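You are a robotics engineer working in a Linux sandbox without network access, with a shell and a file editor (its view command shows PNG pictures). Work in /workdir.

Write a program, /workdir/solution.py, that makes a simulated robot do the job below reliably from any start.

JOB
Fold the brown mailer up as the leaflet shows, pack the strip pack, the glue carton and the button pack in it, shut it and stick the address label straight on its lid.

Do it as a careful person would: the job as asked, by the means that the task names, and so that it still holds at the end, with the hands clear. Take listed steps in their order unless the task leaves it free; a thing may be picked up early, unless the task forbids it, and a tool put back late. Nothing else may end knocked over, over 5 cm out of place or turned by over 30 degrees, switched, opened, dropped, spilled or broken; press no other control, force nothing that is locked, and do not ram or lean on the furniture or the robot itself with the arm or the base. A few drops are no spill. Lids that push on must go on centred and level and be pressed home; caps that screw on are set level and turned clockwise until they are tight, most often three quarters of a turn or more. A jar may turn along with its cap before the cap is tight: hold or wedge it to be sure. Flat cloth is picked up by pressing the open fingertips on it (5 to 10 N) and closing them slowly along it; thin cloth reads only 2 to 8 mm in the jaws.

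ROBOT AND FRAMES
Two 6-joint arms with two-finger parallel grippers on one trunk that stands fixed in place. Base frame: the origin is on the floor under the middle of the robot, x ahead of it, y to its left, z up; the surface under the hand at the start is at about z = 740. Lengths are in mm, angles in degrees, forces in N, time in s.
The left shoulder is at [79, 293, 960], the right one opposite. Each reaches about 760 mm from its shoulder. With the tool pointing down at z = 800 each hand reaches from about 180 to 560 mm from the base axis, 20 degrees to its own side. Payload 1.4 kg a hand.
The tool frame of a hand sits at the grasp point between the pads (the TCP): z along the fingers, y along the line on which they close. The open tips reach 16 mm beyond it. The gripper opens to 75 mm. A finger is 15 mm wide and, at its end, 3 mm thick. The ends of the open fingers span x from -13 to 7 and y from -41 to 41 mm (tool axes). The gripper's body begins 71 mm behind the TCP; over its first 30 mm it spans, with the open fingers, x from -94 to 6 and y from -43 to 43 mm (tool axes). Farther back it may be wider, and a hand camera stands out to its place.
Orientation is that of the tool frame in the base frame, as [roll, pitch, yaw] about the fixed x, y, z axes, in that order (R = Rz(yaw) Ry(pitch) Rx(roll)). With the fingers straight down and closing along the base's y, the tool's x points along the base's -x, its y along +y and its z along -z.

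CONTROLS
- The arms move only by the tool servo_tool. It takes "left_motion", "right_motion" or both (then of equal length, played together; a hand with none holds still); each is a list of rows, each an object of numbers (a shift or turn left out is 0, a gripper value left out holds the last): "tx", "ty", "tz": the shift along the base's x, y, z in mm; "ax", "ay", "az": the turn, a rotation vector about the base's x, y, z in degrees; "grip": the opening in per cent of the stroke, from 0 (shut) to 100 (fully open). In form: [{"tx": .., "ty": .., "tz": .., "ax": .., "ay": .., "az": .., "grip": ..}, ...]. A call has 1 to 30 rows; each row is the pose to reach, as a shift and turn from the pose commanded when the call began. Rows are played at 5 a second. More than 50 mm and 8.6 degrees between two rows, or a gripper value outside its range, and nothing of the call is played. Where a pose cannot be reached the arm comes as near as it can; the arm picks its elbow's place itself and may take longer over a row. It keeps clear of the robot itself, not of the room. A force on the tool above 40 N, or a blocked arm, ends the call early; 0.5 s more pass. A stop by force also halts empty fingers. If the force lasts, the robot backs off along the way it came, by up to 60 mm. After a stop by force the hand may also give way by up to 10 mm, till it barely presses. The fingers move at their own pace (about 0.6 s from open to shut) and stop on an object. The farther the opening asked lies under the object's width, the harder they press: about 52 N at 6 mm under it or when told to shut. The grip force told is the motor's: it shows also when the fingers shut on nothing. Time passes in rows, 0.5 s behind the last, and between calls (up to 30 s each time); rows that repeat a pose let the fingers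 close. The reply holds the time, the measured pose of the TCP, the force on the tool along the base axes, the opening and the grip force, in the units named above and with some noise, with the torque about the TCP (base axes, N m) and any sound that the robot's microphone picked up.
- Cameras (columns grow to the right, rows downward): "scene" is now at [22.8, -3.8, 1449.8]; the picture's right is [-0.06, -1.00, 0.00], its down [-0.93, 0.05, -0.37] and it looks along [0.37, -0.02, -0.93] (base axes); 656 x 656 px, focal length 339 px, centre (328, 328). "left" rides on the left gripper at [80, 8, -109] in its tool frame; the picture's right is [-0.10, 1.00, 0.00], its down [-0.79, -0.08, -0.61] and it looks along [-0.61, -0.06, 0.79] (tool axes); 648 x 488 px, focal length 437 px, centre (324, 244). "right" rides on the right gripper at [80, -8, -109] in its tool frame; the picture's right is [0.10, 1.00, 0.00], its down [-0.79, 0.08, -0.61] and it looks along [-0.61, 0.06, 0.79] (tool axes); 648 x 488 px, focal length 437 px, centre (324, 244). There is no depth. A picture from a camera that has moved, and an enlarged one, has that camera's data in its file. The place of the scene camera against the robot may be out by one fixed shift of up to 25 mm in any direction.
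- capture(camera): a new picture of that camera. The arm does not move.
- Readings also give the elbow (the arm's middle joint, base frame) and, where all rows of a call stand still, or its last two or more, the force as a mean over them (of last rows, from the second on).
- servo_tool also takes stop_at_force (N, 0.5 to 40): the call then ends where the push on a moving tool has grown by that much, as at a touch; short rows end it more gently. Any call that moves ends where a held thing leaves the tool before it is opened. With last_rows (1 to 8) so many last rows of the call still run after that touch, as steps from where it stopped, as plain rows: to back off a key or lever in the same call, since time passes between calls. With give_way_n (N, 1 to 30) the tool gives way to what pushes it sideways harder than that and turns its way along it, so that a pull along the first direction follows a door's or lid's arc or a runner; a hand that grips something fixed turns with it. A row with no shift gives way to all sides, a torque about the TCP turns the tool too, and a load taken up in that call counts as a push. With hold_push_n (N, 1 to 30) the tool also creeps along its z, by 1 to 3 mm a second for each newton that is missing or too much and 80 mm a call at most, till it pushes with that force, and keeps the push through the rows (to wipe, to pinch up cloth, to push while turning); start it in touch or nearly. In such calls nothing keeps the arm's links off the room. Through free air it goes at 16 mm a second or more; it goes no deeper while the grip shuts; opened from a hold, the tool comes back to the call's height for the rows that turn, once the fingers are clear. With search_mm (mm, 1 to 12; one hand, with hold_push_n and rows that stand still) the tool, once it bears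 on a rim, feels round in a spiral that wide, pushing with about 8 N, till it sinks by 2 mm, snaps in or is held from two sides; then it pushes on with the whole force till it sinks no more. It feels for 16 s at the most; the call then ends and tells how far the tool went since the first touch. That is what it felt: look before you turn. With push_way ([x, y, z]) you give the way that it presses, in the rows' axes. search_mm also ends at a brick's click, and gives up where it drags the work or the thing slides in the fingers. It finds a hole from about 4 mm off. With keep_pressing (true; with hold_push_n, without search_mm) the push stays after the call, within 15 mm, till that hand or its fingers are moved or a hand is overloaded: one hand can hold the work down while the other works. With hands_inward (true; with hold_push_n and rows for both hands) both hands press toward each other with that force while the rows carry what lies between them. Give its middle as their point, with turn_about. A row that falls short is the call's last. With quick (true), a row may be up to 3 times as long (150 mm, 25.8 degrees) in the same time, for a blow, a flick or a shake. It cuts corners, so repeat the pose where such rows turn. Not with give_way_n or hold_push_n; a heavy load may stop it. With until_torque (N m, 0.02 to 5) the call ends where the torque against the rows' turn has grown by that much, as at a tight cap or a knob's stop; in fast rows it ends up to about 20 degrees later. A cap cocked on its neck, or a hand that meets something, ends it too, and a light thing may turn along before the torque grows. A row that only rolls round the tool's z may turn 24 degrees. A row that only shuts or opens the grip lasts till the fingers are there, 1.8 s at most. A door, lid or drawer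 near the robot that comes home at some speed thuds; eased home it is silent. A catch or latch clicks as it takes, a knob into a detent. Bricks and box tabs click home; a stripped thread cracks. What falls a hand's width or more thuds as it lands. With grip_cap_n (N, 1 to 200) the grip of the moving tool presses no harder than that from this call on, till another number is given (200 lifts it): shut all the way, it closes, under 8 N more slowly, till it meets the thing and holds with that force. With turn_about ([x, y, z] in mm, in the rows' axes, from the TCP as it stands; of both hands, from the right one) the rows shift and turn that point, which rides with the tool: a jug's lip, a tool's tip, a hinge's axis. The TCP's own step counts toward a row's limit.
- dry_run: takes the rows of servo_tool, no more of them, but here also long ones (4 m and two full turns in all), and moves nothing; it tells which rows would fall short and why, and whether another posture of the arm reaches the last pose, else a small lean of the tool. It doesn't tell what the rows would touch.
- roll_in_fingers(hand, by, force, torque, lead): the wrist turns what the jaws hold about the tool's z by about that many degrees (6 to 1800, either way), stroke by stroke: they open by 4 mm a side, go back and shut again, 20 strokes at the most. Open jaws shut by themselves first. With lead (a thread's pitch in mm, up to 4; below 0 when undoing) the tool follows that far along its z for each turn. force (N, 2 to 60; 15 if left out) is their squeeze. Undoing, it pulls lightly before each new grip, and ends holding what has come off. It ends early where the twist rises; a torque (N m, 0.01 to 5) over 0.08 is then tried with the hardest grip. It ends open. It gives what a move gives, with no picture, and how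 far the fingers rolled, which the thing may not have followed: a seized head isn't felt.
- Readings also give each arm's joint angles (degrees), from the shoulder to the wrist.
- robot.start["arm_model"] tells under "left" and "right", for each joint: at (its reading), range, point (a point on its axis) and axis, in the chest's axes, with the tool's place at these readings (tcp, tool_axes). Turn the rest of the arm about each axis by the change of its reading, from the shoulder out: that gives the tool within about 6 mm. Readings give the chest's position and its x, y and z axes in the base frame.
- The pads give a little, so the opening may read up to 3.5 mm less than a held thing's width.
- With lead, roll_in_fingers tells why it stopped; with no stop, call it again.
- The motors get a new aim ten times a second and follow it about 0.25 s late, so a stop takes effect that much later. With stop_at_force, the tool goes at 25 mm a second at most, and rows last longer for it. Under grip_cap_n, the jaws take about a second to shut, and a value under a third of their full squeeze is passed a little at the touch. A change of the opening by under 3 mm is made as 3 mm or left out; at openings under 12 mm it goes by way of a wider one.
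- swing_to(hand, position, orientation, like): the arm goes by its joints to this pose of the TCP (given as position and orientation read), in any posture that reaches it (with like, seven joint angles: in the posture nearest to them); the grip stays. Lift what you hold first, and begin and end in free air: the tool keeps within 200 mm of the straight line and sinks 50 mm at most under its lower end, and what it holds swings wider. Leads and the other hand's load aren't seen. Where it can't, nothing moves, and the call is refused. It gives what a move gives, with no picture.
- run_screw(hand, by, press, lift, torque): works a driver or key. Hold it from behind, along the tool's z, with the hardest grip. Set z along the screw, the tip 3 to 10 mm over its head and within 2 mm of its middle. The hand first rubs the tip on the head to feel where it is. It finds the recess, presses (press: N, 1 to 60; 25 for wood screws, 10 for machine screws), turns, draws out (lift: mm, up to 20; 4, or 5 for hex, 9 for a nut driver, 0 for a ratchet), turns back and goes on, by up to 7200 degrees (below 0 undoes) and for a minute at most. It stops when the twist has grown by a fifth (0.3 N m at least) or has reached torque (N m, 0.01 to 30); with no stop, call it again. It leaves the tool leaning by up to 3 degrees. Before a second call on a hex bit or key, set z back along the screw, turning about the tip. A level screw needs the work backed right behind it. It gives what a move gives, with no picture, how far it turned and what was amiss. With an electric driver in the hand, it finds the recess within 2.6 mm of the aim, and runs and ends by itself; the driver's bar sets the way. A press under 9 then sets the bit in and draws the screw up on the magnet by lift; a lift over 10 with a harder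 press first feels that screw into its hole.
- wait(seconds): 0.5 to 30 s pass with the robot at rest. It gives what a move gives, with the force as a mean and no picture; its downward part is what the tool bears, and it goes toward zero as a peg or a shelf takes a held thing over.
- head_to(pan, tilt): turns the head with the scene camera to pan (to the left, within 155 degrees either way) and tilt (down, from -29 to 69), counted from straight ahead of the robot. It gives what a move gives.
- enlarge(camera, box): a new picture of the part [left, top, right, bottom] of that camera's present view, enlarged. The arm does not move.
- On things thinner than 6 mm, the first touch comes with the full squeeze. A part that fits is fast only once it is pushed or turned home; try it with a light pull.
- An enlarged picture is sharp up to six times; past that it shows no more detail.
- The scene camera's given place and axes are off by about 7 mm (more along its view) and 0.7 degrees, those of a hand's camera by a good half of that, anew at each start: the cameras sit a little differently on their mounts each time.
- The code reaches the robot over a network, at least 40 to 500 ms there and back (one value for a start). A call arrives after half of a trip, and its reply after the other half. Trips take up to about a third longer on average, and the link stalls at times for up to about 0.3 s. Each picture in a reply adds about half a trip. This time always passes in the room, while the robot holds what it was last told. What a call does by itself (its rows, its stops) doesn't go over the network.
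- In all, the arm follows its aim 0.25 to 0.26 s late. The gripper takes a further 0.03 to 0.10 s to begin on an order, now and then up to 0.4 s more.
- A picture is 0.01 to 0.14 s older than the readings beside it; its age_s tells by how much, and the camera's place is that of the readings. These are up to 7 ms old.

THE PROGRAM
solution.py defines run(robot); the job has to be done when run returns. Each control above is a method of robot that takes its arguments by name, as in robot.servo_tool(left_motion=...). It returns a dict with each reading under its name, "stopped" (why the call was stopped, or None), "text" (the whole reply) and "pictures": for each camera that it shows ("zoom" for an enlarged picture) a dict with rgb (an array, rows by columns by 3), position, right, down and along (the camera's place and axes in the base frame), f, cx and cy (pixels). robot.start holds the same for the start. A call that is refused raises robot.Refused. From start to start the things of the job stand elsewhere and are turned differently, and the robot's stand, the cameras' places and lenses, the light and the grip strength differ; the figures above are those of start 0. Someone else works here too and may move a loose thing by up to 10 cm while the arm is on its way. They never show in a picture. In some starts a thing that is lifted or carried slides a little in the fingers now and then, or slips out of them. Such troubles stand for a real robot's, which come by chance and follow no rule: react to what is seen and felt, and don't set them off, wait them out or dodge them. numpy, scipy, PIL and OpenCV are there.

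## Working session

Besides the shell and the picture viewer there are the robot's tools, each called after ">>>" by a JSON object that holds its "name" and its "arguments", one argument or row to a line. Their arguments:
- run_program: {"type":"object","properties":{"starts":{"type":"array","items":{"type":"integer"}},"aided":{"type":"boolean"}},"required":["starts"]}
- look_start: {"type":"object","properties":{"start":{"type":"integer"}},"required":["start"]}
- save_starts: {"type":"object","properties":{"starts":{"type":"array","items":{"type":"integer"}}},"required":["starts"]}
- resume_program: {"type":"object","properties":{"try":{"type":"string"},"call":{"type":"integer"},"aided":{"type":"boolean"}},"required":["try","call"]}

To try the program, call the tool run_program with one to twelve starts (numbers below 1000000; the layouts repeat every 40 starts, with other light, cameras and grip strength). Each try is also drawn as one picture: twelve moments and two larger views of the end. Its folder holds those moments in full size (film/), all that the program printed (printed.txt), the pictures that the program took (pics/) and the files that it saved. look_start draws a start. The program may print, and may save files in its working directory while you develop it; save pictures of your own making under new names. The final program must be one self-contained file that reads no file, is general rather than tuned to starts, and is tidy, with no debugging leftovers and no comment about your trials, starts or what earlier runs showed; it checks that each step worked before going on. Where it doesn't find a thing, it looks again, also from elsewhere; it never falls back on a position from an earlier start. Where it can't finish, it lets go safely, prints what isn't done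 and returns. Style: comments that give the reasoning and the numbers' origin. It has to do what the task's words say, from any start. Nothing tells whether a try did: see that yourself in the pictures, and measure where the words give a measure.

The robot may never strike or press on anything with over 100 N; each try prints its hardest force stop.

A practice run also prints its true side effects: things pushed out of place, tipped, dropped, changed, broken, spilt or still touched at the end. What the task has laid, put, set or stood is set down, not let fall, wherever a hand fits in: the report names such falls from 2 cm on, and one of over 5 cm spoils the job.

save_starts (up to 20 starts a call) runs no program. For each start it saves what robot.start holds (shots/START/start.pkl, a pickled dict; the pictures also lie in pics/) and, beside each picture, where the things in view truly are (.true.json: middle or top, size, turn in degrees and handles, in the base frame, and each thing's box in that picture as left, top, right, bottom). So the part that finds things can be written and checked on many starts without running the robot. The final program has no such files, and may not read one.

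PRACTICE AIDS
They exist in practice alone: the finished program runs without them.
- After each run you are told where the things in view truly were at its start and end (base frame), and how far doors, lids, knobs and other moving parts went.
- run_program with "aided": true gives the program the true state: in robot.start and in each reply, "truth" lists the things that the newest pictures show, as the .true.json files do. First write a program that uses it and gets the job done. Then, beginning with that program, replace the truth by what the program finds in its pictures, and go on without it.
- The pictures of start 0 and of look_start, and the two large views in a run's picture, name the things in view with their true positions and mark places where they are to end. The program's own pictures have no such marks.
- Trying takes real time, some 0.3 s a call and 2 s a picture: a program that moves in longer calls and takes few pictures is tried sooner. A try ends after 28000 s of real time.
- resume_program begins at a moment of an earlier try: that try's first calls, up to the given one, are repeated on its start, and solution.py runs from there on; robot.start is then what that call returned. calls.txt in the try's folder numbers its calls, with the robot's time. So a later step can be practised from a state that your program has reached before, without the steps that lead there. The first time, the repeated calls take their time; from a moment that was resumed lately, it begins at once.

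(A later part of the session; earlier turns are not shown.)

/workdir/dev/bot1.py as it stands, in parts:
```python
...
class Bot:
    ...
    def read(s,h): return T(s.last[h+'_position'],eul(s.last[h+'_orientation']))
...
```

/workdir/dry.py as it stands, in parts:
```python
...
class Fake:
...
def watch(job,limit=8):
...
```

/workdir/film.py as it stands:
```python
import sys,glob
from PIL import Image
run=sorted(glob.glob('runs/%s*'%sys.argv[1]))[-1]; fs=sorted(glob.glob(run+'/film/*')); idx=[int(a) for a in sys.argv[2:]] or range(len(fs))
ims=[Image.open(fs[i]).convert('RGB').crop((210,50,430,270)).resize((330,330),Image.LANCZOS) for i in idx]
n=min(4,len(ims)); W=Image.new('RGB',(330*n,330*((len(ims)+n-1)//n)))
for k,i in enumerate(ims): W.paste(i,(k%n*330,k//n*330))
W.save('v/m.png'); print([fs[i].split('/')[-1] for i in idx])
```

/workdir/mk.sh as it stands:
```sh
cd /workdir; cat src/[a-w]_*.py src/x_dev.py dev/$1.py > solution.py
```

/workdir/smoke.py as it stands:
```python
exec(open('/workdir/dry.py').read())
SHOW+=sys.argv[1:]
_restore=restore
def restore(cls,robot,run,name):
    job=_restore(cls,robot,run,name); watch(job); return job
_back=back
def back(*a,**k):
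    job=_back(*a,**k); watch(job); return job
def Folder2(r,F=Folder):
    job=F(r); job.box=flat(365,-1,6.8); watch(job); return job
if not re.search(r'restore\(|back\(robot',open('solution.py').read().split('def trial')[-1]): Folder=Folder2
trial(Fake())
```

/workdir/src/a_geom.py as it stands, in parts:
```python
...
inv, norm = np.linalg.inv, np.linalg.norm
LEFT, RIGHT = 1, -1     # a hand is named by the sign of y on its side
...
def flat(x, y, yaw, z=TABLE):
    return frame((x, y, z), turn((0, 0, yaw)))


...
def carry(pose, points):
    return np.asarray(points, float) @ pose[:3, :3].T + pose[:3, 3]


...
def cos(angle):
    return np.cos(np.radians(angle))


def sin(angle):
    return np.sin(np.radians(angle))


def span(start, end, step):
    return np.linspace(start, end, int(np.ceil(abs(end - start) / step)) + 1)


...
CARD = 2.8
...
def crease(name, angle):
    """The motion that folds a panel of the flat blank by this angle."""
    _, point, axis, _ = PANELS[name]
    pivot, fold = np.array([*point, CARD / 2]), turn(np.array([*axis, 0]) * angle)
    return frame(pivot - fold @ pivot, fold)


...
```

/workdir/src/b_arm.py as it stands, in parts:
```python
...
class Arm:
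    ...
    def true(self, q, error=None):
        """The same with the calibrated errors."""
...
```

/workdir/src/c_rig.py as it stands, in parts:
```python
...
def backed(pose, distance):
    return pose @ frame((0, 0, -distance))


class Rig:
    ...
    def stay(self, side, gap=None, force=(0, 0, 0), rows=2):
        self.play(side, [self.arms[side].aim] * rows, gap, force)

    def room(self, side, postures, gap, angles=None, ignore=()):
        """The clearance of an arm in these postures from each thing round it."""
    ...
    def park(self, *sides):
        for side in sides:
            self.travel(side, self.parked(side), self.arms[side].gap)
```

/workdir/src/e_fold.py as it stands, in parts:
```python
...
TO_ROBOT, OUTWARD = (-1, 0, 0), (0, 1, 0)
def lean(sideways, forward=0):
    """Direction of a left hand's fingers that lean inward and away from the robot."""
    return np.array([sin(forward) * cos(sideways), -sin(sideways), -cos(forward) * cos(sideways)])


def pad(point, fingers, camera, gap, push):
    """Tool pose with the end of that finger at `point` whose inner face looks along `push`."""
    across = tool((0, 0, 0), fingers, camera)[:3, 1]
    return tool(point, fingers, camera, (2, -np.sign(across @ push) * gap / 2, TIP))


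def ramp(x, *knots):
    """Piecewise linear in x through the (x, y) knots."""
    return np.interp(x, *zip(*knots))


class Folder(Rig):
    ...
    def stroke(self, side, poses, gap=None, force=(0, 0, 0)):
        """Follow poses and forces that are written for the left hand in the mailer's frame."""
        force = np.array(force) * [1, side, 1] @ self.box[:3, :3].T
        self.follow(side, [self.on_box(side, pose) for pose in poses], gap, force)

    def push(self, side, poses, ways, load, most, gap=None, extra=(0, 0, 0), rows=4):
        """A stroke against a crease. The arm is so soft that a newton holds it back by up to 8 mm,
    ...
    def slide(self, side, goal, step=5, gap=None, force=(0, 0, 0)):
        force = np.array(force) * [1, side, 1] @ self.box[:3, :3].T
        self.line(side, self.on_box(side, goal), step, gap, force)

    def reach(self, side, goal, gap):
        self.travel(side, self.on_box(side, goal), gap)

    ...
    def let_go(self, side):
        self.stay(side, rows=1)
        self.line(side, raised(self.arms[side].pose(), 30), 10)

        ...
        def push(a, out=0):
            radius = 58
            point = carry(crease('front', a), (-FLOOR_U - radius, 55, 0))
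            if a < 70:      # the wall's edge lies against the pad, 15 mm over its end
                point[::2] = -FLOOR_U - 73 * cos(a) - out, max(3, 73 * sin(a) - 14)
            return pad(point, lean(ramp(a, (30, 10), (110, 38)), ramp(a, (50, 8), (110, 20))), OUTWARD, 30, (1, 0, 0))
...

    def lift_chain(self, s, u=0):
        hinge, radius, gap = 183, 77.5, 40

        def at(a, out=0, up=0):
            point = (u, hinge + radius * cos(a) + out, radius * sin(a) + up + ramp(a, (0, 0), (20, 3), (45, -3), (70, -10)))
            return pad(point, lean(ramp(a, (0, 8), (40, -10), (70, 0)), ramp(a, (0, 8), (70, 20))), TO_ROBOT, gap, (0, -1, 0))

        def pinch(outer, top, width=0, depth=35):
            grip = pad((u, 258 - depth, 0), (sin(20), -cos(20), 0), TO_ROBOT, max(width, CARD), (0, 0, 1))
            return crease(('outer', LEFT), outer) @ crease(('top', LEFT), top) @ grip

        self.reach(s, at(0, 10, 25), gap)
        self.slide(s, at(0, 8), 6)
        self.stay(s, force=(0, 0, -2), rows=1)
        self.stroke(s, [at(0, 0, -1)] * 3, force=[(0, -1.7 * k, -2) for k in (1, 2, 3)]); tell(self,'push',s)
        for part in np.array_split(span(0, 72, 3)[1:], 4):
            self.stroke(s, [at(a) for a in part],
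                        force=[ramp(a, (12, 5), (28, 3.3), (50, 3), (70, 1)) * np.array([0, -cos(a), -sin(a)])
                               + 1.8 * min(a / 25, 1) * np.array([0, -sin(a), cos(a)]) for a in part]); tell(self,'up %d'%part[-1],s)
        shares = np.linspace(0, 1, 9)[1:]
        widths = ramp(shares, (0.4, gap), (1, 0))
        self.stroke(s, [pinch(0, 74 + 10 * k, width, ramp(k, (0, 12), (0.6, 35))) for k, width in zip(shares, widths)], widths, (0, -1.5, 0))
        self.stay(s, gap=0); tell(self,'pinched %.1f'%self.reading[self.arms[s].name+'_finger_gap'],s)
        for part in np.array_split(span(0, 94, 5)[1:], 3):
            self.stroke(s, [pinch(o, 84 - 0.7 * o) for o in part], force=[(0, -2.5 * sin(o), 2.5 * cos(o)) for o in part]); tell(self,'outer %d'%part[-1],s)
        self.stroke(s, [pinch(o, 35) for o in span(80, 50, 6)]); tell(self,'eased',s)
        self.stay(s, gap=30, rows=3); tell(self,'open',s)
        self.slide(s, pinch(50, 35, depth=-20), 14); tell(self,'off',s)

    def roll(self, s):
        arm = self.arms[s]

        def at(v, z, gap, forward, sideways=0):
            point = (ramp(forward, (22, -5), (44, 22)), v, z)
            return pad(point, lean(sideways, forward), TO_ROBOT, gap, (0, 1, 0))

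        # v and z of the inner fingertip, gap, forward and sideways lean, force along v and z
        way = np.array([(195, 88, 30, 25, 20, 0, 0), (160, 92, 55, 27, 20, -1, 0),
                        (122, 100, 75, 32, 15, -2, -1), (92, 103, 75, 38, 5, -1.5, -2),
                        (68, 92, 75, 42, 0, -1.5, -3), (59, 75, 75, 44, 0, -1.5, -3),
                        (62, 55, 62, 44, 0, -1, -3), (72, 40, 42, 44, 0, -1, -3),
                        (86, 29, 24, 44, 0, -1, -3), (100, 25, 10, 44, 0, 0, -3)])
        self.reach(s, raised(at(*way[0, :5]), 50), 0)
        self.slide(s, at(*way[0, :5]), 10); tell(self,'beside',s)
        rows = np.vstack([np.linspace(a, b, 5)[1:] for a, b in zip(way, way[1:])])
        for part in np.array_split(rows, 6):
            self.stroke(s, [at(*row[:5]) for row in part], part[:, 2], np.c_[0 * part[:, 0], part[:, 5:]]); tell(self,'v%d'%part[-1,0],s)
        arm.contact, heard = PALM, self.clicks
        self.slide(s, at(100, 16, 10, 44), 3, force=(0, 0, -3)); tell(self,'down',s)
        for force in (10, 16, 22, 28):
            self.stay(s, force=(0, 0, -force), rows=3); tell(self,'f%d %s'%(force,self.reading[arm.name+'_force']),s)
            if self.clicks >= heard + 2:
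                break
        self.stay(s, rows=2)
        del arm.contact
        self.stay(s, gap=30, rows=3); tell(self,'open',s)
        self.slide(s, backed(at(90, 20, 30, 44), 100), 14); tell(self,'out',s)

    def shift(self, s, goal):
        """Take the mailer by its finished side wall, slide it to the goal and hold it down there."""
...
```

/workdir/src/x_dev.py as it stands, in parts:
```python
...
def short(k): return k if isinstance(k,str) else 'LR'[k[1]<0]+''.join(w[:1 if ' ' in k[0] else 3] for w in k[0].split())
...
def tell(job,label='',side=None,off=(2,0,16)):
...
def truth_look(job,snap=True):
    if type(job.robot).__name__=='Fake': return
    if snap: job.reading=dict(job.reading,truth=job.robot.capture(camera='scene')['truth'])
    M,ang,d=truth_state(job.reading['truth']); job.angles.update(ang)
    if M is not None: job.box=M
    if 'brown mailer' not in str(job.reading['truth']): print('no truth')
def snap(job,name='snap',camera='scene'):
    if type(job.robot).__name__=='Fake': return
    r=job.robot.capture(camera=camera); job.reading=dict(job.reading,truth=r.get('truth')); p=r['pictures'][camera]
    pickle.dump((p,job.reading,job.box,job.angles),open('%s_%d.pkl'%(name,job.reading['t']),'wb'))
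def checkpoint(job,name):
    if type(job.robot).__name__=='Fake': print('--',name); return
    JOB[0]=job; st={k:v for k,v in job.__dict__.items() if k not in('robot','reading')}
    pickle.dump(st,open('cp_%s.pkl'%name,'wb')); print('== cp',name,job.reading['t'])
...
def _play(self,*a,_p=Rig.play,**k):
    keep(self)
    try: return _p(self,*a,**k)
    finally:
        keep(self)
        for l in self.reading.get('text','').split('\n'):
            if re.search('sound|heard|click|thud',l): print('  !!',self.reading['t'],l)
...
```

>>> {"name": "resume_program", "arguments": {
  "try": "041_start36",
  "call": 211,
  "aided": true
}}

```text
start 36: the program ran to its end; ended at 494 s after 17 calls; force stops 0; side effects: ml box is still touched; picture: runs/049_start36/film.png
truly, at the start (base frame, mm): brown mailer middle [365.0, -1.0, 741.0], turned -83.0 degrees; strip pack middle [617.0, 342.0, 757.0], turned -90.0 degrees; brown mailer inside top [369.0, 0.0, 743.0], turned -83.0 degrees; glue carton middle [542.0, 343.0, 757.0], turned -90.0 degrees; button pack middle [467.0, 343.0, 757.0], turned -90.0 degrees; address label middle [374.0, -343.0, 815.0], turned -82.0 degrees; brown mailer right front ear middle [280.0, -147.0, 741.0], turned to -0.0 degrees (shut 90.0, open 0.0); brown mailer right outer wall middle [382.0, -145.0, 741.0], turned to 0.0 degrees (shut 90.0, open 0.0); brown mailer front wall middle [263.0, -13.0, 741.0], turned to 0.0 degrees (shut 90.0, open 0.0); brown mailer right wall top middle [387.0, -184.0, 741.0], turned to 0.0 degrees (shut 90.0, open 0.0); brown mailer right inner wall middle [391.0, -223.0, 741.0], turned to 0.0 degrees (shut 90.0, open 0.0); brown mailer right back ear middle [482.0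, -123.0, 741.0], turned to 0.0 degrees (shut 90.0, open 0.0); brown mailer back wall middle [467.0, 11.0, 741.0], turned to -0.0 degrees (shut 90.0, open 0.0); brown mailer left front ear middle [248.0, 121.0, 741.0], turned to -0.0 degrees (shut 90.0, open 0.0); label feeder middle [406.0, -338.0, 777.0], turned -82.0 degrees; brown mailer left outer wall middle [348.0, 143.0, 741.0], turned to 0.0 degrees (shut 90.0, open 0.0)
truly, at the end (base frame, mm): brown mailer middle [413.0, 1.0, 741.0], turned -97.0 degrees; strip pack middle [617.0, 342.0, 757.0], turned -90.0 degrees; brown mailer inside top [417.0, 1.0, 743.0], turned -97.0 degrees; glue carton middle [542.0, 343.0, 757.0], turned -90.0 degrees; button pack middle [467.0, 343.0, 757.0], turned -90.0 degrees; address label middle [374.0, -343.0, 815.0], turned -82.0 degrees; brown mailer front wall middle [341.0, 10.0, 777.0], turned to 81.5 degrees (shut 90.0, open 0.0); brown mailer right front ear middle [358.0, -99.0, 781.0], turned to 86.8 degrees (shut 90.0, open 0.0); brown mailer right back ear middle [438.0, -111.0, 779.0], turned to 84.7 degrees (shut 90.0, open 0.0); brown mailer right outer wall middle [394.0, -143.0, 742.0], turned to 0.1 degrees (shut 90.0, open 0.0); brown mailer back wall middle [482.0, -8.0, 778.0], turned to 84.9 degrees (shut 90.0, open 0.0); brown mailer left lid wing middle [508.0, 115.0, 879.0], turned to -0.3 degrees (shut 90.0, open 0.0); brown mailer left front ear middle [384.0, 115.0, 781.0], turned to 80.5 degrees (shut 90.0, open 0.0); brown mailer right wall top middle [389.0, -182.0, 742.0], turned to 0.2 degrees (shut 90.0, open 0.0); brown mailer left back ear middle [466.0, 104.0, 779.0], turned to 82.6 degrees (shut 90.0, open 0.0); brown mailer left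 inner wall middle [440.0, 221.0, 755.0], turned to 0.1 degrees (shut 90.0, open 0.0)
truly, parts that move: brown mailer right front ear turns from 90 (shut) to 0 (open) degrees: -0 at the start, -0 to 87.2 on the way, 86.8 at the end; brown mailer right outer wall turns from 90 (shut) to 0 (open) degrees: 0 at the start, 0 to 0.1 on the way, 0.1 at the end; brown mailer front wall turns from 90 (shut) to 0 (open) degrees: 0 at the start, 0 to 82.1 on the way, 81.5 at the end; brown mailer right wall top turns from 90 (shut) to 0 (open) degrees: 0 at the start, 0 to 0.3 on the way, 0.2 at the end; brown mailer right inner wall turns from 90 (shut) to 0 (open) degrees: 0 at the start, 0 to 0 on the way, 0 at the end; brown mailer right back ear turns from 90 (shut) to 0 (open) degrees: 0 at the start, 0 to 85.2 on the way, 84.7 at the end; brown mailer back wall turns from 90 (shut) to 0 (open) degrees: -0 at the start, -0 to 85.8 on the way, 84.9 at the end; brown mailer left front ear turns from 90 (shut) to 0 (open) degrees: -0 at the start, -0 to 80.5 on the way, 80.5 at the end
470 push [-2.1  4.3  0.5] box[412.4   7.6  -6.6   0. ] Rfe=87 front=82 Rbe=85 back=86 Lfe=80
472 up 18 [-2.1 -0.7 -3.8] Linn=4 Ltop=4 Lout=4
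474 up 36 [-1.7  4.4 -2.9] Linn=10 Ltop=10 Lout=6
476 up 54 [-1.9 11.5 -0.5] Linn=15 Ltop=18
478 up 72 [-1.8 16.5  2.2] Ltop=41 Lout=-0 Lbe=83
482 pinched 0.0 [-7.1  1.2 -2.9] box[412.8   1.   -7.1   0. ] Linn=0 Ltop=17
484 outer 34 [ 6.7 -8.5  3. ]
486 outer 64 [  4.8 -13.    1.4]
488 outer 94 [  3.4 -17.   -1.8]
490 eased [-2.3  4.1 -1.9]
492 open [-2.9  1.8 -3. ]
494 off [ 1.3 -0.9 -2.7]
== cp lifted 493.6
```

```bash
cd /workdir && python3 - <<'E'
s=open('src/e_fold.py').read()
a=s.index("    def lift_chain(self, s, u=0):"); b=s.index("    def roll(self, s):")
s=s[:a]+'''    def lift_chain(self, s, u=0):
        hinge, radius, gap = 183, 77.5, 40

        def at(a, out=0, up=0):
            point = (u, hinge + radius * cos(a) + out, radius * sin(a) + up + ramp(a, (0, 0), (20, 3), (45, -3), (70, -6)))
            return pad(point, lean(ramp(a, (0, 8), (40, -10)), ramp(a, (0, 8), (70, 20))), TO_ROBOT, gap, (0, -1, 0))

        self.reach(s, at(0, 10, 25), gap)
        self.slide(s, at(0, 8), 6)
        self.stay(s, force=(0, 0, -2), rows=1)
        self.stroke(s, [at(0, 0, -1)] * 3, force=[(0, -1.7 * k, -2) for k in (1, 2, 3)]); tell(self,'push',s)
        for part in np.array_split(span(0, 69, 3)[1:], 4):
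            self.stroke(s, [at(a) for a in part],
                        force=[ramp(a, (12, 5), (28, 3.8), (69, 3.2)) * np.array([0, -cos(a), -sin(a)])
                               + 2.2 * min(a / 30, 1) * np.array([0, -sin(a), cos(a)]) for a in part]); tell(self,'up %d'%part[-1],s)
        back = span(66, 24, 6)
        self.stroke(s, [at(a) for a in back], force=[(0, -1.5 * cos(a), -1.5 * sin(a)) for a in back])
        self.slide(s, at(24, 14), 8); tell(self,'off',s)

    def raise_side(self, s, u=0):
        def carrying(a, gap=60, out=0):
            point = (u, 181.3 + 79 * cos(a) + out, 79 * sin(a))
            depth = min(ramp(a, (25, 22), (85, 26)), point[2] - 3)
            pose = pad(point, lean(ramp(a, (30, 15), (85, 5)), ramp(a, (15, 10), (70, 20))), TO_ROBOT, gap, (0, -1, 0))
            return backed(pose, -depth)

        first = self.angles['top', s] + self.angles['inner', s]
        self.slide(s, carrying(first, 60, 14), 8, 60); tell(self,'beside',s)
        self.slide(s, carrying(first), 6)
        arc = span(first, 85, 4.5)
        self.push(s, [carrying(a) for a in arc], [(0, -sin(a), cos(a)) for a in arc], 1, 4,
                  extra=[ramp(a, (30, 2), (70, 0)) * np.array([0, -cos(a), -sin(a)]) for a in arc])
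        gaps = [48, 36, 24, 12, 0, 0]
        self.stroke(s, [carrying(85, max(gap, CARD)) for gap in gaps], gaps, (0, -2, 0)); tell(self,'pinched %.1f'%self.reading[self.arms[s].name+'_finger_gap'],s)

        def pinch(outer, top):
            return crease(('outer', LEFT), outer) @ crease(('top', LEFT), top - 85) @ carrying(85, CARD)

        for part in np.array_split(span(0, 94, 5)[1:], 3):
            self.stroke(s, [pinch(o, 85 - 0.7 * o) for o in part], force=[(0, -2.5 * sin(o), 2.5 * cos(o)) for o in part]); tell(self,'outer %d'%part[-1],s)
        self.stroke(s, [pinch(o, 35) for o in span(80, 50, 6)]); tell(self,'eased',s)
        self.stay(s, gap=30, rows=3); tell(self,'open',s)
        self.slide(s, backed(pinch(50, 35), 45), 14); tell(self,'off',s)

'''+s[b:]
open('src/e_fold.py','w').write(s)
E
cat > dev/f1.py <<'E'
def trial(robot):
    job=back(robot,'041',462.4); fake=type(robot).__name__=='Fake'; snap(job)
    job.lift_chain(1,-38)
    if fake: job.angles.update({('top',1):17,('inner',1):0})
    if job.angles['top',1]<8: return
    job.raise_side(1,-38); checkpoint(job,'lifted')
    if fake: job.angles.update({('outer',1):46,('top',1):35,('inner',1):5})
    if job.angles['outer',1]<20: return
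    job.roll(1)
E
sh mk.sh f1; python3 smoke.py lid tuck back | grep -v 'floor\|be'
```

```text
483 L 4   {'Linn': '-2@2'}
701 L 6   {'arm': '6@5'}
-- lifted
723 L 6   {'Linn': '-5@2'}
723 L 6   {'Linn': '-8@1'}
732 L 3   {'Lfe': '-5@0', 'Lout': '-1@0'}
```

>>> {"name": "resume_program", "arguments": {
  "try": "041_start36",
  "call": 211,
  "aided": true
}}

```text
start 36: the program ran to its end; ended at 532 s after 38 calls; force stops 0; side effects: ml box is still touched; picture: runs/050_start36/film.png
truly, at the start (base frame, mm): brown mailer middle [365.0, -1.0, 741.0], turned -83.0 degrees; strip pack middle [617.0, 342.0, 757.0], turned -90.0 degrees; brown mailer inside top [369.0, 0.0, 743.0], turned -83.0 degrees; glue carton middle [542.0, 343.0, 757.0], turned -90.0 degrees; button pack middle [467.0, 343.0, 757.0], turned -90.0 degrees; address label middle [374.0, -343.0, 815.0], turned -82.0 degrees; brown mailer right front ear middle [280.0, -147.0, 741.0], turned to -0.0 degrees (shut 90.0, open 0.0); brown mailer right outer wall middle [382.0, -145.0, 741.0], turned to 0.0 degrees (shut 90.0, open 0.0); brown mailer front wall middle [263.0, -13.0, 741.0], turned to 0.0 degrees (shut 90.0, open 0.0); brown mailer right wall top middle [387.0, -184.0, 741.0], turned to 0.0 degrees (shut 90.0, open 0.0); brown mailer right inner wall middle [391.0, -223.0, 741.0], turned to 0.0 degrees (shut 90.0, open 0.0); brown mailer right back ear middle [482.0, -123.0, 741.0], turned to 0.0 degrees (shut 90.0, open 0.0); brown mailer back wall middle [467.0, 11.0, 741.0], turned to -0.0 degrees (shut 90.0, open 0.0); brown mailer left front ear middle [248.0, 121.0, 741.0], turned to -0.0 degrees (shut 90.0, open 0.0); label feeder middle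 [406.0, -338.0, 777.0], turned -82.0 degrees; brown mailer left outer wall middle [348.0, 143.0, 741.0], turned to 0.0 degrees (shut 90.0, open 0.0)
truly, at the end (base frame, mm): brown mailer middle [413.0, 6.0, 741.0], turned -97.0 degrees; strip pack middle [617.0, 342.0, 757.0], turned -90.0 degrees; brown mailer inside top [417.0, 6.0, 743.0], turned -97.0 degrees; glue carton middle [542.0, 343.0, 757.0], turned -90.0 degrees; button pack middle [467.0, 343.0, 757.0], turned -90.0 degrees; address label middle [374.0, -343.0, 815.0], turned -82.0 degrees; brown mailer right front ear middle [362.0, -95.0, 778.0], turned to 86.5 degrees (shut 90.0, open 0.0); brown mailer front wall middle [346.0, 15.0, 778.0], turned to 87.6 degrees (shut 90.0, open 0.0); brown mailer left wall top middle [427.0, 111.0, 815.0], turned to 81.0 degrees (shut 90.0, open 0.0); brown mailer left front ear middle [389.0, 115.0, 778.0], turned to 89.6 degrees (shut 90.0, open 0.0); brown mailer left inner wall middle [426.0, 107.0, 780.0], turned to 98.4 degrees (shut 90.0, open 0.0); brown mailer left outer wall middle [427.0, 114.0, 778.0], turned to 89.7 degrees (shut 90.0, open 0.0); brown mailer right back ear middle [437.0, -105.0, 778.0], turned to 84.9 degrees (shut 90.0, open 0.0); brown mailer right outer wall middle [395.0, -138.0, 742.0], turned to 0.1 degrees (shut 90.0, open 0.0); brown mailer back wall middle [481.0, -2.0, 778.0], turned to 87.7 degrees (shut 90.0, open 0.0); brown mailer left back ear middle [464.0, 106.0, 778.0], turned to 89.6 degrees (shut 90.0, open 0.0)
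truly, parts that move: brown mailer right front ear turns from 90 (shut) to 0 (open) degrees: -0 at the start, -0 to 87.2 on the way, 86.5 at the end; brown mailer right outer wall turns from 90 (shut) to 0 (open) degrees: 0 at the start, 0 to 0.2 on the way, 0.1 at the end; brown mailer front wall turns from 90 (shut) to 0 (open) degrees: 0 at the start, 0 to 87.6 on the way, 87.6 at the end; brown mailer right wall top turns from 90 (shut) to 0 (open) degrees: 0 at the start, 0 to 0.3 on the way, 0.3 at the end; brown mailer right inner wall turns from 90 (shut) to 0 (open) degrees: 0 at the start, 0 to 0 on the way, 0 at the end; brown mailer right back ear turns from 90 (shut) to 0 (open) degrees: 0 at the start, 0 to 85.2 on the way, 84.9 at the end; brown mailer back wall turns from 90 (shut) to 0 (open) degrees: -0 at the start, -0 to 87.7 on the way, 87.7 at the end; brown mailer left front ear turns from 90 (shut) to 0 (open) degrees: -0 at the start, -0 to 91.9 on the way, 89.6 at the end
470 push [-2.6  4.3  0.5] box[412.4   7.6  -6.6   0. ] Rfe=87 front=82 Rbe=85 back=86 Lfe=80
472 up 18 [-2.4 -0.9 -5.3] Linn=4 Ltop=4 Lout=4
474 up 36 [-2.3  4.1 -3.3] Linn=10 Ltop=11
476 up 54 [-2.1  6.7 -0.8] Linn=18 Ltop=27 Lout=1 Lbe=83
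478 up 69 [-2.4 11.3  0.3] Ltop=40
481 off [-3.1 -0.8 -2.6] Linn=6 Ltop=17
483 beside [-0.4  3.1 -1.5]
486 load 1.1 [-2.7 -0.6 -1.2] Linn=9 Ltop=24
487 load 1.7 [-2.9  2.9 -2.2] Linn=14 Ltop=34 Lout=3
489 load 1.8 [-0.6  0.9  1.2] Linn=18 Ltop=45 Lout=6
490 load 1.9 [-1.5  0.7 -0.4] Ltop=59
492 pinched 2.2 [-0.6 -1.  -1.4] Linn=12 Ltop=68
495 outer 34 [ 0.3 -3.5 -1.6] Linn=8 Ltop=45 Lout=41
497 outer 64 [ 0.  -6.5 -3.6] Linn=4 Ltop=28 Lfe=86 Lout=71 back=84
499 outer 94 [ 0.  4. -7.] Linn=1 Ltop=23 Lfe=90 Lout=90 Lbe=90
501 eased [-0.3 -1.5 -5.6] Linn=5 Ltop=27 Lfe=85 Lout=53 Lbe=83
503 open [-0.2 -3.2 -5.7] Lout=47
505 off [-0.6 -1.4 -0.7] Ltop=29
== cp lifted 504.7
510 beside [-4.7 -0.7 -3.3] Lout=43
512 v141 [-4.8 -6.1 -1.7] Ltop=42 Linn=7 Lout=61
514 v92 [-11.6  -7.2  -8.7] box[412.3   6.6  -6.6   0. ] Ltop=48 Lout=90 Lfe=90 Lbe=90
516 v63 [-9.5  2.9 -7.3] Ltop=68 Linn=29 Lbe=92
518 v62 [-2.9 -7.1 -1.7] Ltop=77 Linn=41 front=84
520 v79 [-1.8 -2.6 -1. ] Linn=65 Ltop=87
522 v100 [-0.8 -3.9  5.5] Linn=96 Ltop=74 Lfe=92
  !! 525.5 heard: click, click
526 down [ 3.1 -0.4  7. ] Linn=100 Lbe=90 Ltop=81 Lfe=90 back=86
527 f10 [0.7, -1.3, 15.4] [1.9 0.2 4.9] front=88 back=88
530 open [ 3.6 -2.9  6.4]
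532 out [ 2.7 -0.9  2.5]
```

```bash
cd /workdir && tail -2 runs/050_start36/calls.txt && cat > dev/f1.py <<'E'
def trial(robot):
    job=back(robot,'050'); fake=type(robot).__name__=='Fake'
    job.let_go(-1); job.park(-1); truth_look(job); tell(job,'left done')
    job.shift(1,flat(412,75,-3)); truth_look(job); checkpoint(job,'shifted')
    job.lift_chain(-1,-30)
    if fake: job.angles.update({('top',-1):17,('inner',-1):0})
    if job.angles['top',-1]<8: return
    job.raise_side(-1,-30); checkpoint(job,'lifted')
    if fake: job.angles.update({('outer',-1):46,('top',-1):35,('inner',-1):5})
    if job.angles['outer',-1]<20: return
    job.roll(-1); job.park(-1); truth_look(job); tell(job,'end')
E
sh mk.sh f1; python3 smoke.py lid tuck back | grep -v 'floor\|be'
```

```text
248 529.7 s servo_tool
249 532.1 s servo_tool
740 L 4   {'Lfe': '-1@0', 'Lout': '-5@0', 'Ltop': '-3@0', 'Linn': '-4@0'}
742 L 6   {'lid': '4@0', 'Lfe': '-1@5', 'Lout': '-5@5', 'Ltop': '-4@4', 'Linn': '-5@4'}
743 L 2   {'Lfe': '-1@0', 'Lout': '-5@0', 'Ltop': '-3@0', 'Linn': '-4@0'}
-- shifted
483 R 4   {'Rinn': '-2@2'}
701 R 6   {'arm': '-13@5', 'ARM': '1@5'}
702 R 6   {'arm': '-6@0', 'ARM': '25@0'}
-- lifted
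723 R 6   {'Rinn': '-5@2'}
723 R 6   {'Rinn': '-8@1'}
732 R 3   {'Rfe': '-2@0', 'Rout': '-1@0'}
```

```bash
cd /workdir && sed -i 's/pinch(o, 85 - 0.7 \* o)/pinch(o, 85 - 0.84 * o)/; s/\[pinch(o, 35) for o in span(80, 50, 6)\]/[pinch(o, 85 - o) for o in span(80, 50, 6)]/' src/e_fold.py && sh mk.sh f1; python3 smoke.py lid tuck back | grep -v 'floor\|be'
```

```text
740 L 4   {'Lfe': '-1@0', 'Lout': '-5@0', 'Ltop': '-3@0', 'Linn': '-4@0'}
742 L 6   {'lid': '4@0', 'Lfe': '-1@5', 'Lout': '-5@5', 'Ltop': '-4@4', 'Linn': '-5@4'}
743 L 2   {'Lfe': '-1@0', 'Lout': '-5@0', 'Ltop': '-3@0', 'Linn': '-4@0'}
-- shifted
483 R 4   {'Rinn': '-2@2'}
-- lifted
723 R 6   {'Rinn': '-5@2'}
723 R 6   {'Rinn': '-8@1'}
732 R 3   {'Rfe': '-2@0', 'Rout': '-1@0'}
```

>>> {"name": "resume_program", "arguments": {
  "try": "050_start36",
  "call": 249,
  "aided": true
}}

```text
start 36: the program ran to its end; ended at 541 s after 3 calls; force stops 0; side effects: none; picture: runs/051_start36/film.png
truly, at the start (base frame, mm): brown mailer middle [365.0, -1.0, 741.0], turned -83.0 degrees; strip pack middle [617.0, 342.0, 757.0], turned -90.0 degrees; brown mailer inside top [369.0, 0.0, 743.0], turned -83.0 degrees; glue carton middle [542.0, 343.0, 757.0], turned -90.0 degrees; button pack middle [467.0, 343.0, 757.0], turned -90.0 degrees; address label middle [374.0, -343.0, 815.0], turned -82.0 degrees; brown mailer right front ear middle [280.0, -147.0, 741.0], turned to -0.0 degrees (shut 90.0, open 0.0); brown mailer right outer wall middle [382.0, -145.0, 741.0], turned to 0.0 degrees (shut 90.0, open 0.0); brown mailer front wall middle [263.0, -13.0, 741.0], turned to 0.0 degrees (shut 90.0, open 0.0); brown mailer right wall top middle [387.0, -184.0, 741.0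], turned to 0.0 degrees (shut 90.0, open 0.0); brown mailer right inner wall middle [391.0, -223.0, 741.0], turned to 0.0 degrees (shut 90.0, open 0.0); brown mailer right back ear middle [482.0, -123.0, 741.0], turned to 0.0 degrees (shut 90.0, open 0.0); brown mailer back wall middle [467.0, 11.0, 741.0], turned to -0.0 degrees (shut 90.0, open 0.0); brown mailer left front ear middle [248.0, 121.0, 741.0], turned to -0.0 degrees (shut 90.0, open 0.0); label feeder middle [406.0, -338.0, 777.0], turned -82.0 degrees; brown mailer left outer wall middle [348.0, 143.0, 741.0], turned to 0.0 degrees (shut 90.0, open 0.0)
truly, at the end (base frame, mm): brown mailer middle [444.0, -3.0, 741.0], turned -85.0 degrees; strip pack middle [617.0, 342.0, 757.0], turned -90.0 degrees; brown mailer inside top [448.0, -3.0, 743.0], turned -85.0 degrees; glue carton middle [542.0, 343.0, 757.0], turned -90.0 degrees; button pack middle [467.0, 343.0, 757.0], turned -90.0 degrees; address label middle [374.0, -343.0, 815.0], turned -82.0 degrees; brown mailer left wall top middle [436.0, 102.0, 815.0], turned to 81.0 degrees (shut 90.0, open 0.0); brown mailer left front ear middle [398.0, 99.0, 778.0], turned to 89.6 degrees (shut 90.0, open 0.0); brown mailer left outer wall middle [435.0, 105.0, 778.0], turned to 89.7 degrees (shut 90.0, open 0.0); brown mailer left inner wall middle [436.0, 98.0, 780.0], turned to 98.4 degrees (shut 90.0, open 0.0); brown mailer left back ear middle [473.0, 105.0, 778.0], turned to 89.6 degrees (shut 90.0, open 0.0); brown mailer left lid wing middle [507.0, 127.0, 880.0], turned to -0.3 degrees (shut 90.0, open 0.0); brown mailer front wall middle [376.0, -8.0, 778.0], turned to 87.7 degrees (shut 90.0, open 0.0); brown mailer lid middle [517.0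, 3.0, 879.0], turned to -1.0 degrees (shut 90.0, open 0.0); brown mailer back wall middle [512.0, 3.0, 778.0], turned to 87.7 degrees (shut 90.0, open 0.0); brown mailer tuck flap middle [523.0, 4.0, 977.0], turned to -0.0 degrees (shut 90.0, open 0.0)
truly, parts that move: brown mailer right front ear turns from 90 (shut) to 0 (open) degrees: -0 at the start, -0 to 87.2 on the way, 86.5 at the end; brown mailer right outer wall turns from 90 (shut) to 0 (open) degrees: 0 at the start, 0 to 0.2 on the way, 0.1 at the end; brown mailer front wall turns from 90 (shut) to 0 (open) degrees: 0 at the start, 0 to 87.7 on the way, 87.7 at the end; brown mailer right wall top turns from 90 (shut) to 0 (open) degrees: 0 at the start, 0 to 0.3 on the way, 0.3 at the end; brown mailer right inner wall turns from 90 (shut) to 0 (open) degrees: 0 at the start, 0 to 0 on the way, 0 at the end; brown mailer right back ear turns from 90 (shut) to 0 (open) degrees: 0 at the start, 0 to 85.2 on the way, 84.9 at the end; brown mailer back wall turns from 90 (shut) to 0 (open) degrees: -0 at the start, -0 to 87.7 on the way, 87.7 at the end; brown mailer left front ear turns from 90 (shut) to 0 (open) degrees: -0 at the start, -0 to 91.9 on the way, 89.6 at the end
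FAILED Failed('an arm was stopped on its way') [823, 443, 439, 798, 370]
None ['left_force: [4.9, -2.6, -2.0]', 'left_joint angles: [36.1, 7.4, 0.0, 138.6, -4.3, 109.6, 22.1]', 'right_force: [-6.5, 5.4, -8.7]', 'right_joint angles: [-27.0, 13.6, 0.0, 63.1, 85.8, 70.8, -19.7]', 'right hand out of reach, approached as far as the arm can: row 22 (row 22: joint 4 at its end (1 is at the shoulder); short by 10.0 mm and 1.0 degrees)', "right joints allow a turn about the tool's z of: [140.0, -100.0]"]
```

```bash
cd /workdir && cat > t1.py <<'E'
exec(open('/workdir/dry.py').read())
job=back(Fake(),'050'); watch(job)
print({short(k):round(v) for k,v in job.angles.items()})
job.let_go(-1)
p=job.play
def play(side,q,*a,**k):
    r=job.room(side,q,job.arms[side].gap); P=job.arms[side].true(q)[0]
    for i in range(len(q)):
        k0=min(r,key=lambda n:r[n][i]); print(carry(inv(job.box),carry(P[i],(0,0,16))),short(k0),int(r[k0][i]),np.round(q[i]))
job.play=play
job.park(-1)
E
python3 t1.py; python3 film.py 051 0 2 4 6 8 9 10 11
```

```text
{'Linn': 98, 'Rinn': 0, 'Ltop': 81, 'Rtop': 0, 'Rfe': 86, 'Lout': 90, 'Rout': 0, 'Lfe': 90, 'back': 88, 'front': 88, 'Rbe': 85, 'lid': -1, 'Rwin': 1, 'Lbe': 90, 'Lwin': 0}
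0 R 1   {'floor': '0@0', 'Rfe': '0@0'}
[-23.1 -40.2  33.2] Rfe 17 [ 36.  29. 115.   9.  87.  48.]
[-25.1 -56.3  53.4] Rwin 24 [ 34.  24. 117.  12.  87.  46.]
[-28.8 -72.9  72.2] Rfe 26 [ 33.  19. 119.  15.  86.  44.]
[-34.1 -89.8  89.5] Rfe 21 [ 31.  14. 121.  18.  85.  43.]
[ -41.  -106.8  105.4] Rfe 32 [ 29.   9. 123.  22.  85.  41.]
[ -49.4 -123.6  119.7] front 46 [ 27.   5. 124.  25.  84.  40.]
[ -59.1 -140.2  132.3] front 57 [ 26.  -0. 126.  28.  84.  38.]
[ -70.1 -156.3  143.2] front 68 [ 24.  -5. 128.  31.  83.  36.]
[ -55.1 -176.3  151.1] front 76 [ 20.  -5. 125.  34.  83.  32.]
[ -42.  -197.7  159.3] Rwin 80 [ 16.  -4. 122.  37.  84.  27.]
[ -30.8 -220.4  167.7] Rwin 85 [ 12.  -3. 119.  41.  84.  22.]
[ -21.8 -244.   176.4] Rwin 95 [  7.  -2. 117.  44.  84.  17.]
[ -14.9 -268.5  185.2] Rwin 107 [  3.  -2. 114.  47.  85.  13.]
[ -10.3 -293.5  194.3] Rwin 121 [ -1.  -1. 111.  50.  85.   8.]
[  -7.9 -318.8  203.6] Rwin 139 [ -5.  -0. 108.  53.  85.   3.]
[  -7.9 -344.2  213. ] Rwin 161 [ -9.   0. 105.  56.  86.  -2.]
[ -10.2 -369.5  222.5] Rwin 179 [-13.   1. 102.  60.  86.  -6.]
[ -14.7 -394.4  232.1] plate 187 [-18.   2.  99.  63.  86. -11.]
[ -21.4 -418.7  241.8] plate 195 [-22.   2.  96.  66.  87. -16.]
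[ -30.3 -442.2  251.5] plate 190 [-26.   3.  93.  69.  87. -20.]
[ -41.2 -464.7  261.1] plate 185 [-30.   4.  90.  72.  87. -25.]
[ -54.  -486.   270.8] plate 179 [-34.   5.  87.  75.  88. -30.]
[ -68.5 -505.9  280.4] plate 173 [-38.   5.  84.  79.  88. -35.]
[ -84.7 -524.3  289.9] plate 169 [-43.   6.  81.  82.  88. -39.]
[-102.3 -541.   299.3] plate 166 [-47.   7.  78.  85.  89. -44.]
[ -91.5 -524.1  284.1] plate 160 [-43.   6.  83.  82.  89. -41.]
[ -82.8 -506.1  268.6] plate 155 [-39.   5.  87.  79.  89. -37.]
[ -76.4 -487.3  252.9] plate 150 [-36.   5.  92.  76.  89. -33.]
[ -72.2 -467.9  237.2] plate 146 [-32.   4.  96.  73.  89. -29.]
[ -70.4 -448.3  221.4] plate 141 [-28.   3. 100.  71.  89. -26.]
[ -71.  -428.6  205.7] plate 136 [-25.   3. 105.  68.  88. -22.]
[ -74.1 -409.2  190. ] plate 130 [-21.   2. 109.  65.  88. -18.]
['00_461s.png', '02_486s.png', '04_486s.png', '06_512s.png', '08_540s.png', '09_540s.png', '10_541s.png', '11_541s.png']
```

View /workdir/v/m.png

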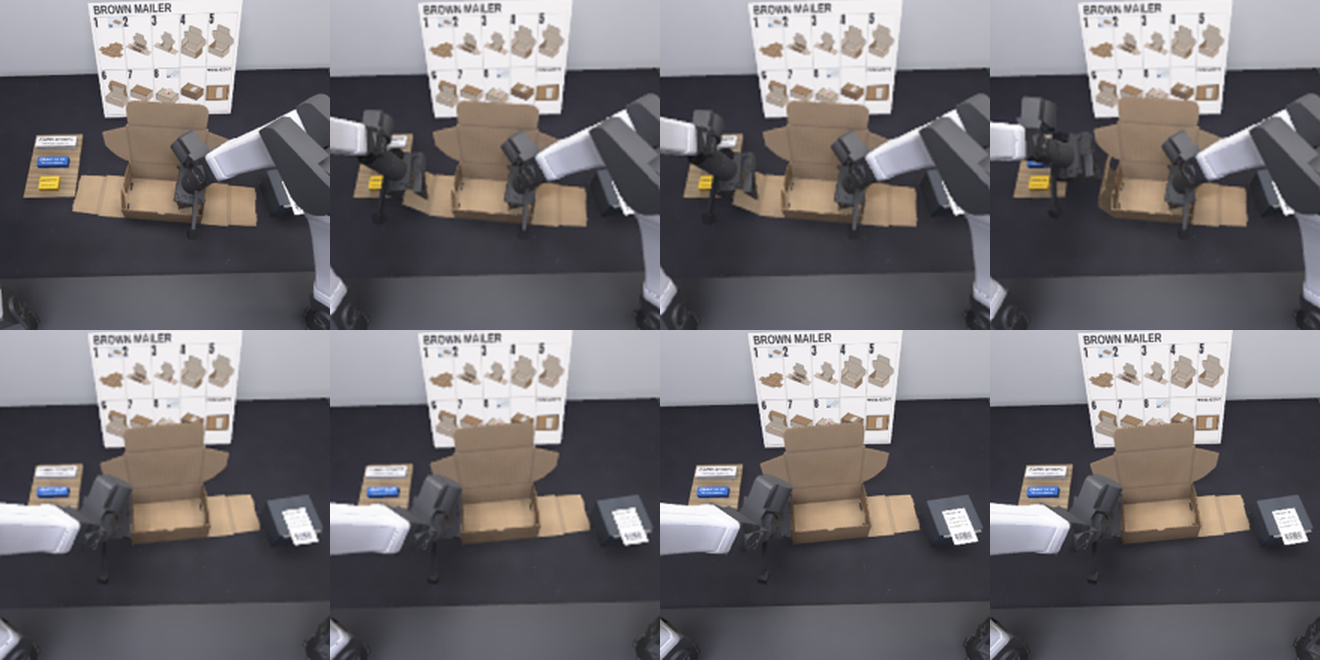

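```bash
cd /workdir && cat > dev/f1.py <<'E'
def trial(robot):
    job=back(robot,'050'); snap(job)
    job.let_go(-1); tell(job,'up',-1)
    p=job.play
    def play(side,q,*a,**k):
        for i in range(0,10):
            p(side,q[i:i+1],*a,**k); tell(job,'row %d'%i,side)
            if i in (3,): snap(job,'row')
    job.play=play; job.park(-1); del job.play
E
sed -i 's/^    keep(self)$/    "play" in self.__dict__ or keep(self)/; s/^        keep(self)$/        "play" in self.__dict__ or keep(self)/' src/x_dev.py; sh mk.sh f1
```

```text
(no output)
```

>>> {"name": "resume_program", "arguments": {
  "try": "050_start36",
  "call": 249,
  "aided": true
}}

```text
start 36: the program ran to its end; ended at 546 s after 14 calls; force stops 0; side effects: none; picture: runs/052_start36/film.png
truly, at the start (base frame, mm): brown mailer middle [365.0, -1.0, 741.0], turned -83.0 degrees; strip pack middle [617.0, 342.0, 757.0], turned -90.0 degrees; brown mailer inside top [369.0, 0.0, 743.0], turned -83.0 degrees; glue carton middle [542.0, 343.0, 757.0], turned -90.0 degrees; button pack middle [467.0, 343.0, 757.0], turned -90.0 degrees; address label middle [374.0, -343.0, 815.0], turned -82.0 degrees; brown mailer right front ear middle [280.0, -147.0, 741.0], turned to -0.0 degrees (shut 90.0, open 0.0); brown mailer right outer wall middle [382.0, -145.0, 741.0], turned to 0.0 degrees (shut 90.0, open 0.0); brown mailer front wall middle [263.0, -13.0, 741.0], turned to 0.0 degrees (shut 90.0, open 0.0); brown mailer right wall top middle [387.0, -184.0, 741.0], turned to 0.0 degrees (shut 90.0, open 0.0); brown mailer right inner wall middle [391.0, -223.0, 741.0], turned to 0.0 degrees (shut 90.0, open 0.0); brown mailer right back ear middle [482.0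, -123.0, 741.0], turned to 0.0 degrees (shut 90.0, open 0.0); brown mailer back wall middle [467.0, 11.0, 741.0], turned to -0.0 degrees (shut 90.0, open 0.0); brown mailer left front ear middle [248.0, 121.0, 741.0], turned to -0.0 degrees (shut 90.0, open 0.0); label feeder middle [406.0, -338.0, 777.0], turned -82.0 degrees; brown mailer left outer wall middle [348.0, 143.0, 741.0], turned to 0.0 degrees (shut 90.0, open 0.0)
truly, at the end (base frame, mm): brown mailer middle [445.0, -4.0, 741.0], turned -84.0 degrees; strip pack middle [617.0, 342.0, 757.0], turned -90.0 degrees; brown mailer inside top [449.0, -4.0, 743.0], turned -84.0 degrees; glue carton middle [542.0, 343.0, 757.0], turned -90.0 degrees; address label middle [374.0, -343.0, 815.0], turned -82.0 degrees; brown mailer left wall top middle [435.0, 101.0, 815.0], turned to 81.0 degrees (shut 90.0, open 0.0); brown mailer left front ear middle [397.0, 97.0, 778.0], turned to 89.6 degrees (shut 90.0, open 0.0); brown mailer left outer wall middle [434.0, 104.0, 778.0], turned to 89.7 degrees (shut 90.0, open 0.0); brown mailer left inner wall middle [435.0, 97.0, 780.0], turned to 98.4 degrees (shut 90.0, open 0.0); brown mailer left lid wing middle [506.0, 127.0, 880.0], turned to -0.3 degrees (shut 90.0, open 0.0); brown mailer right lid wing middle [530.0, -121.0, 880.0], turned to 1.3 degrees (shut 90.0, open 0.0); brown mailer front wall middle [377.0, -11.0, 778.0], turned to 87.7 degrees (shut 90.0, open 0.0); brown mailer tuck flap middle [524.0, 4.0, 977.0], turned to -0.0 degrees (shut 90.0, open 0.0); brown mailer lid middle [518.0, 3.0, 879.0], turned to -1.1 degrees (shut 90.0, open 0.0); brown mailer back wall middle [513.0, 3.0, 778.0], turned to 87.7 degrees (shut 90.0, open 0.0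); brown mailer right front ear middle [418.0, -114.0, 778.0], turned to 86.5 degrees (shut 90.0, open 0.0)
truly, parts that move: brown mailer right front ear turns from 90 (shut) to 0 (open) degrees: -0 at the start, -0 to 86.5 on the way, 86.5 at the end; brown mailer right outer wall turns from 90 (shut) to 0 (open) degrees: 0 at the start, 0 to 0.1 on the way, 0.1 at the end; brown mailer front wall turns from 90 (shut) to 0 (open) degrees: 0 at the start, 0 to 87.7 on the way, 87.7 at the end; brown mailer right wall top turns from 90 (shut) to 0 (open) degrees: 0 at the start, 0 to 0 on the way, 0 at the end; brown mailer right inner wall turns from 90 (shut) to 0 (open) degrees: 0 at the start, 0 to 0 on the way, 0 at the end; brown mailer right back ear turns from 90 (shut) to 0 (open) degrees: 0 at the start, 0 to 84.9 on the way, 84.9 at the end; brown mailer back wall turns from 90 (shut) to 0 (open) degrees: -0 at the start, -0 to 87.7 on the way, 87.7 at the end; brown mailer left front ear turns from 90 (shut) to 0 (open) degrees: -0 at the start, -0 to 89.6 on the way, 89.6 at the end
535 up [74.6 78.7 53.8] box[444.9  -4.2   5.7   0. ] Ltop=81 Lfe=90 back=88 Linn=98 Lout=90 Lbe=90 front=88 Rbe=85
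537 row 0 [74.2 78.2 54.3]
538 row 1 [71.9 82.9 63.6]
538 row 2 [72.3 83.5 62.7]
540 row 3 [71.5 82.7 63.5]
541 row 4 [70.9 83.1 64.4] Rfe=86
542 row 5 [72.9 83.6 64.7]
543 row 6 [71.9 84.8 66.5]
544 row 7 [72.9 83.3 66.4]
545 row 8 [74.9 79.4 65.3]
546 row 9 [75.9 78.6 63.9]
```

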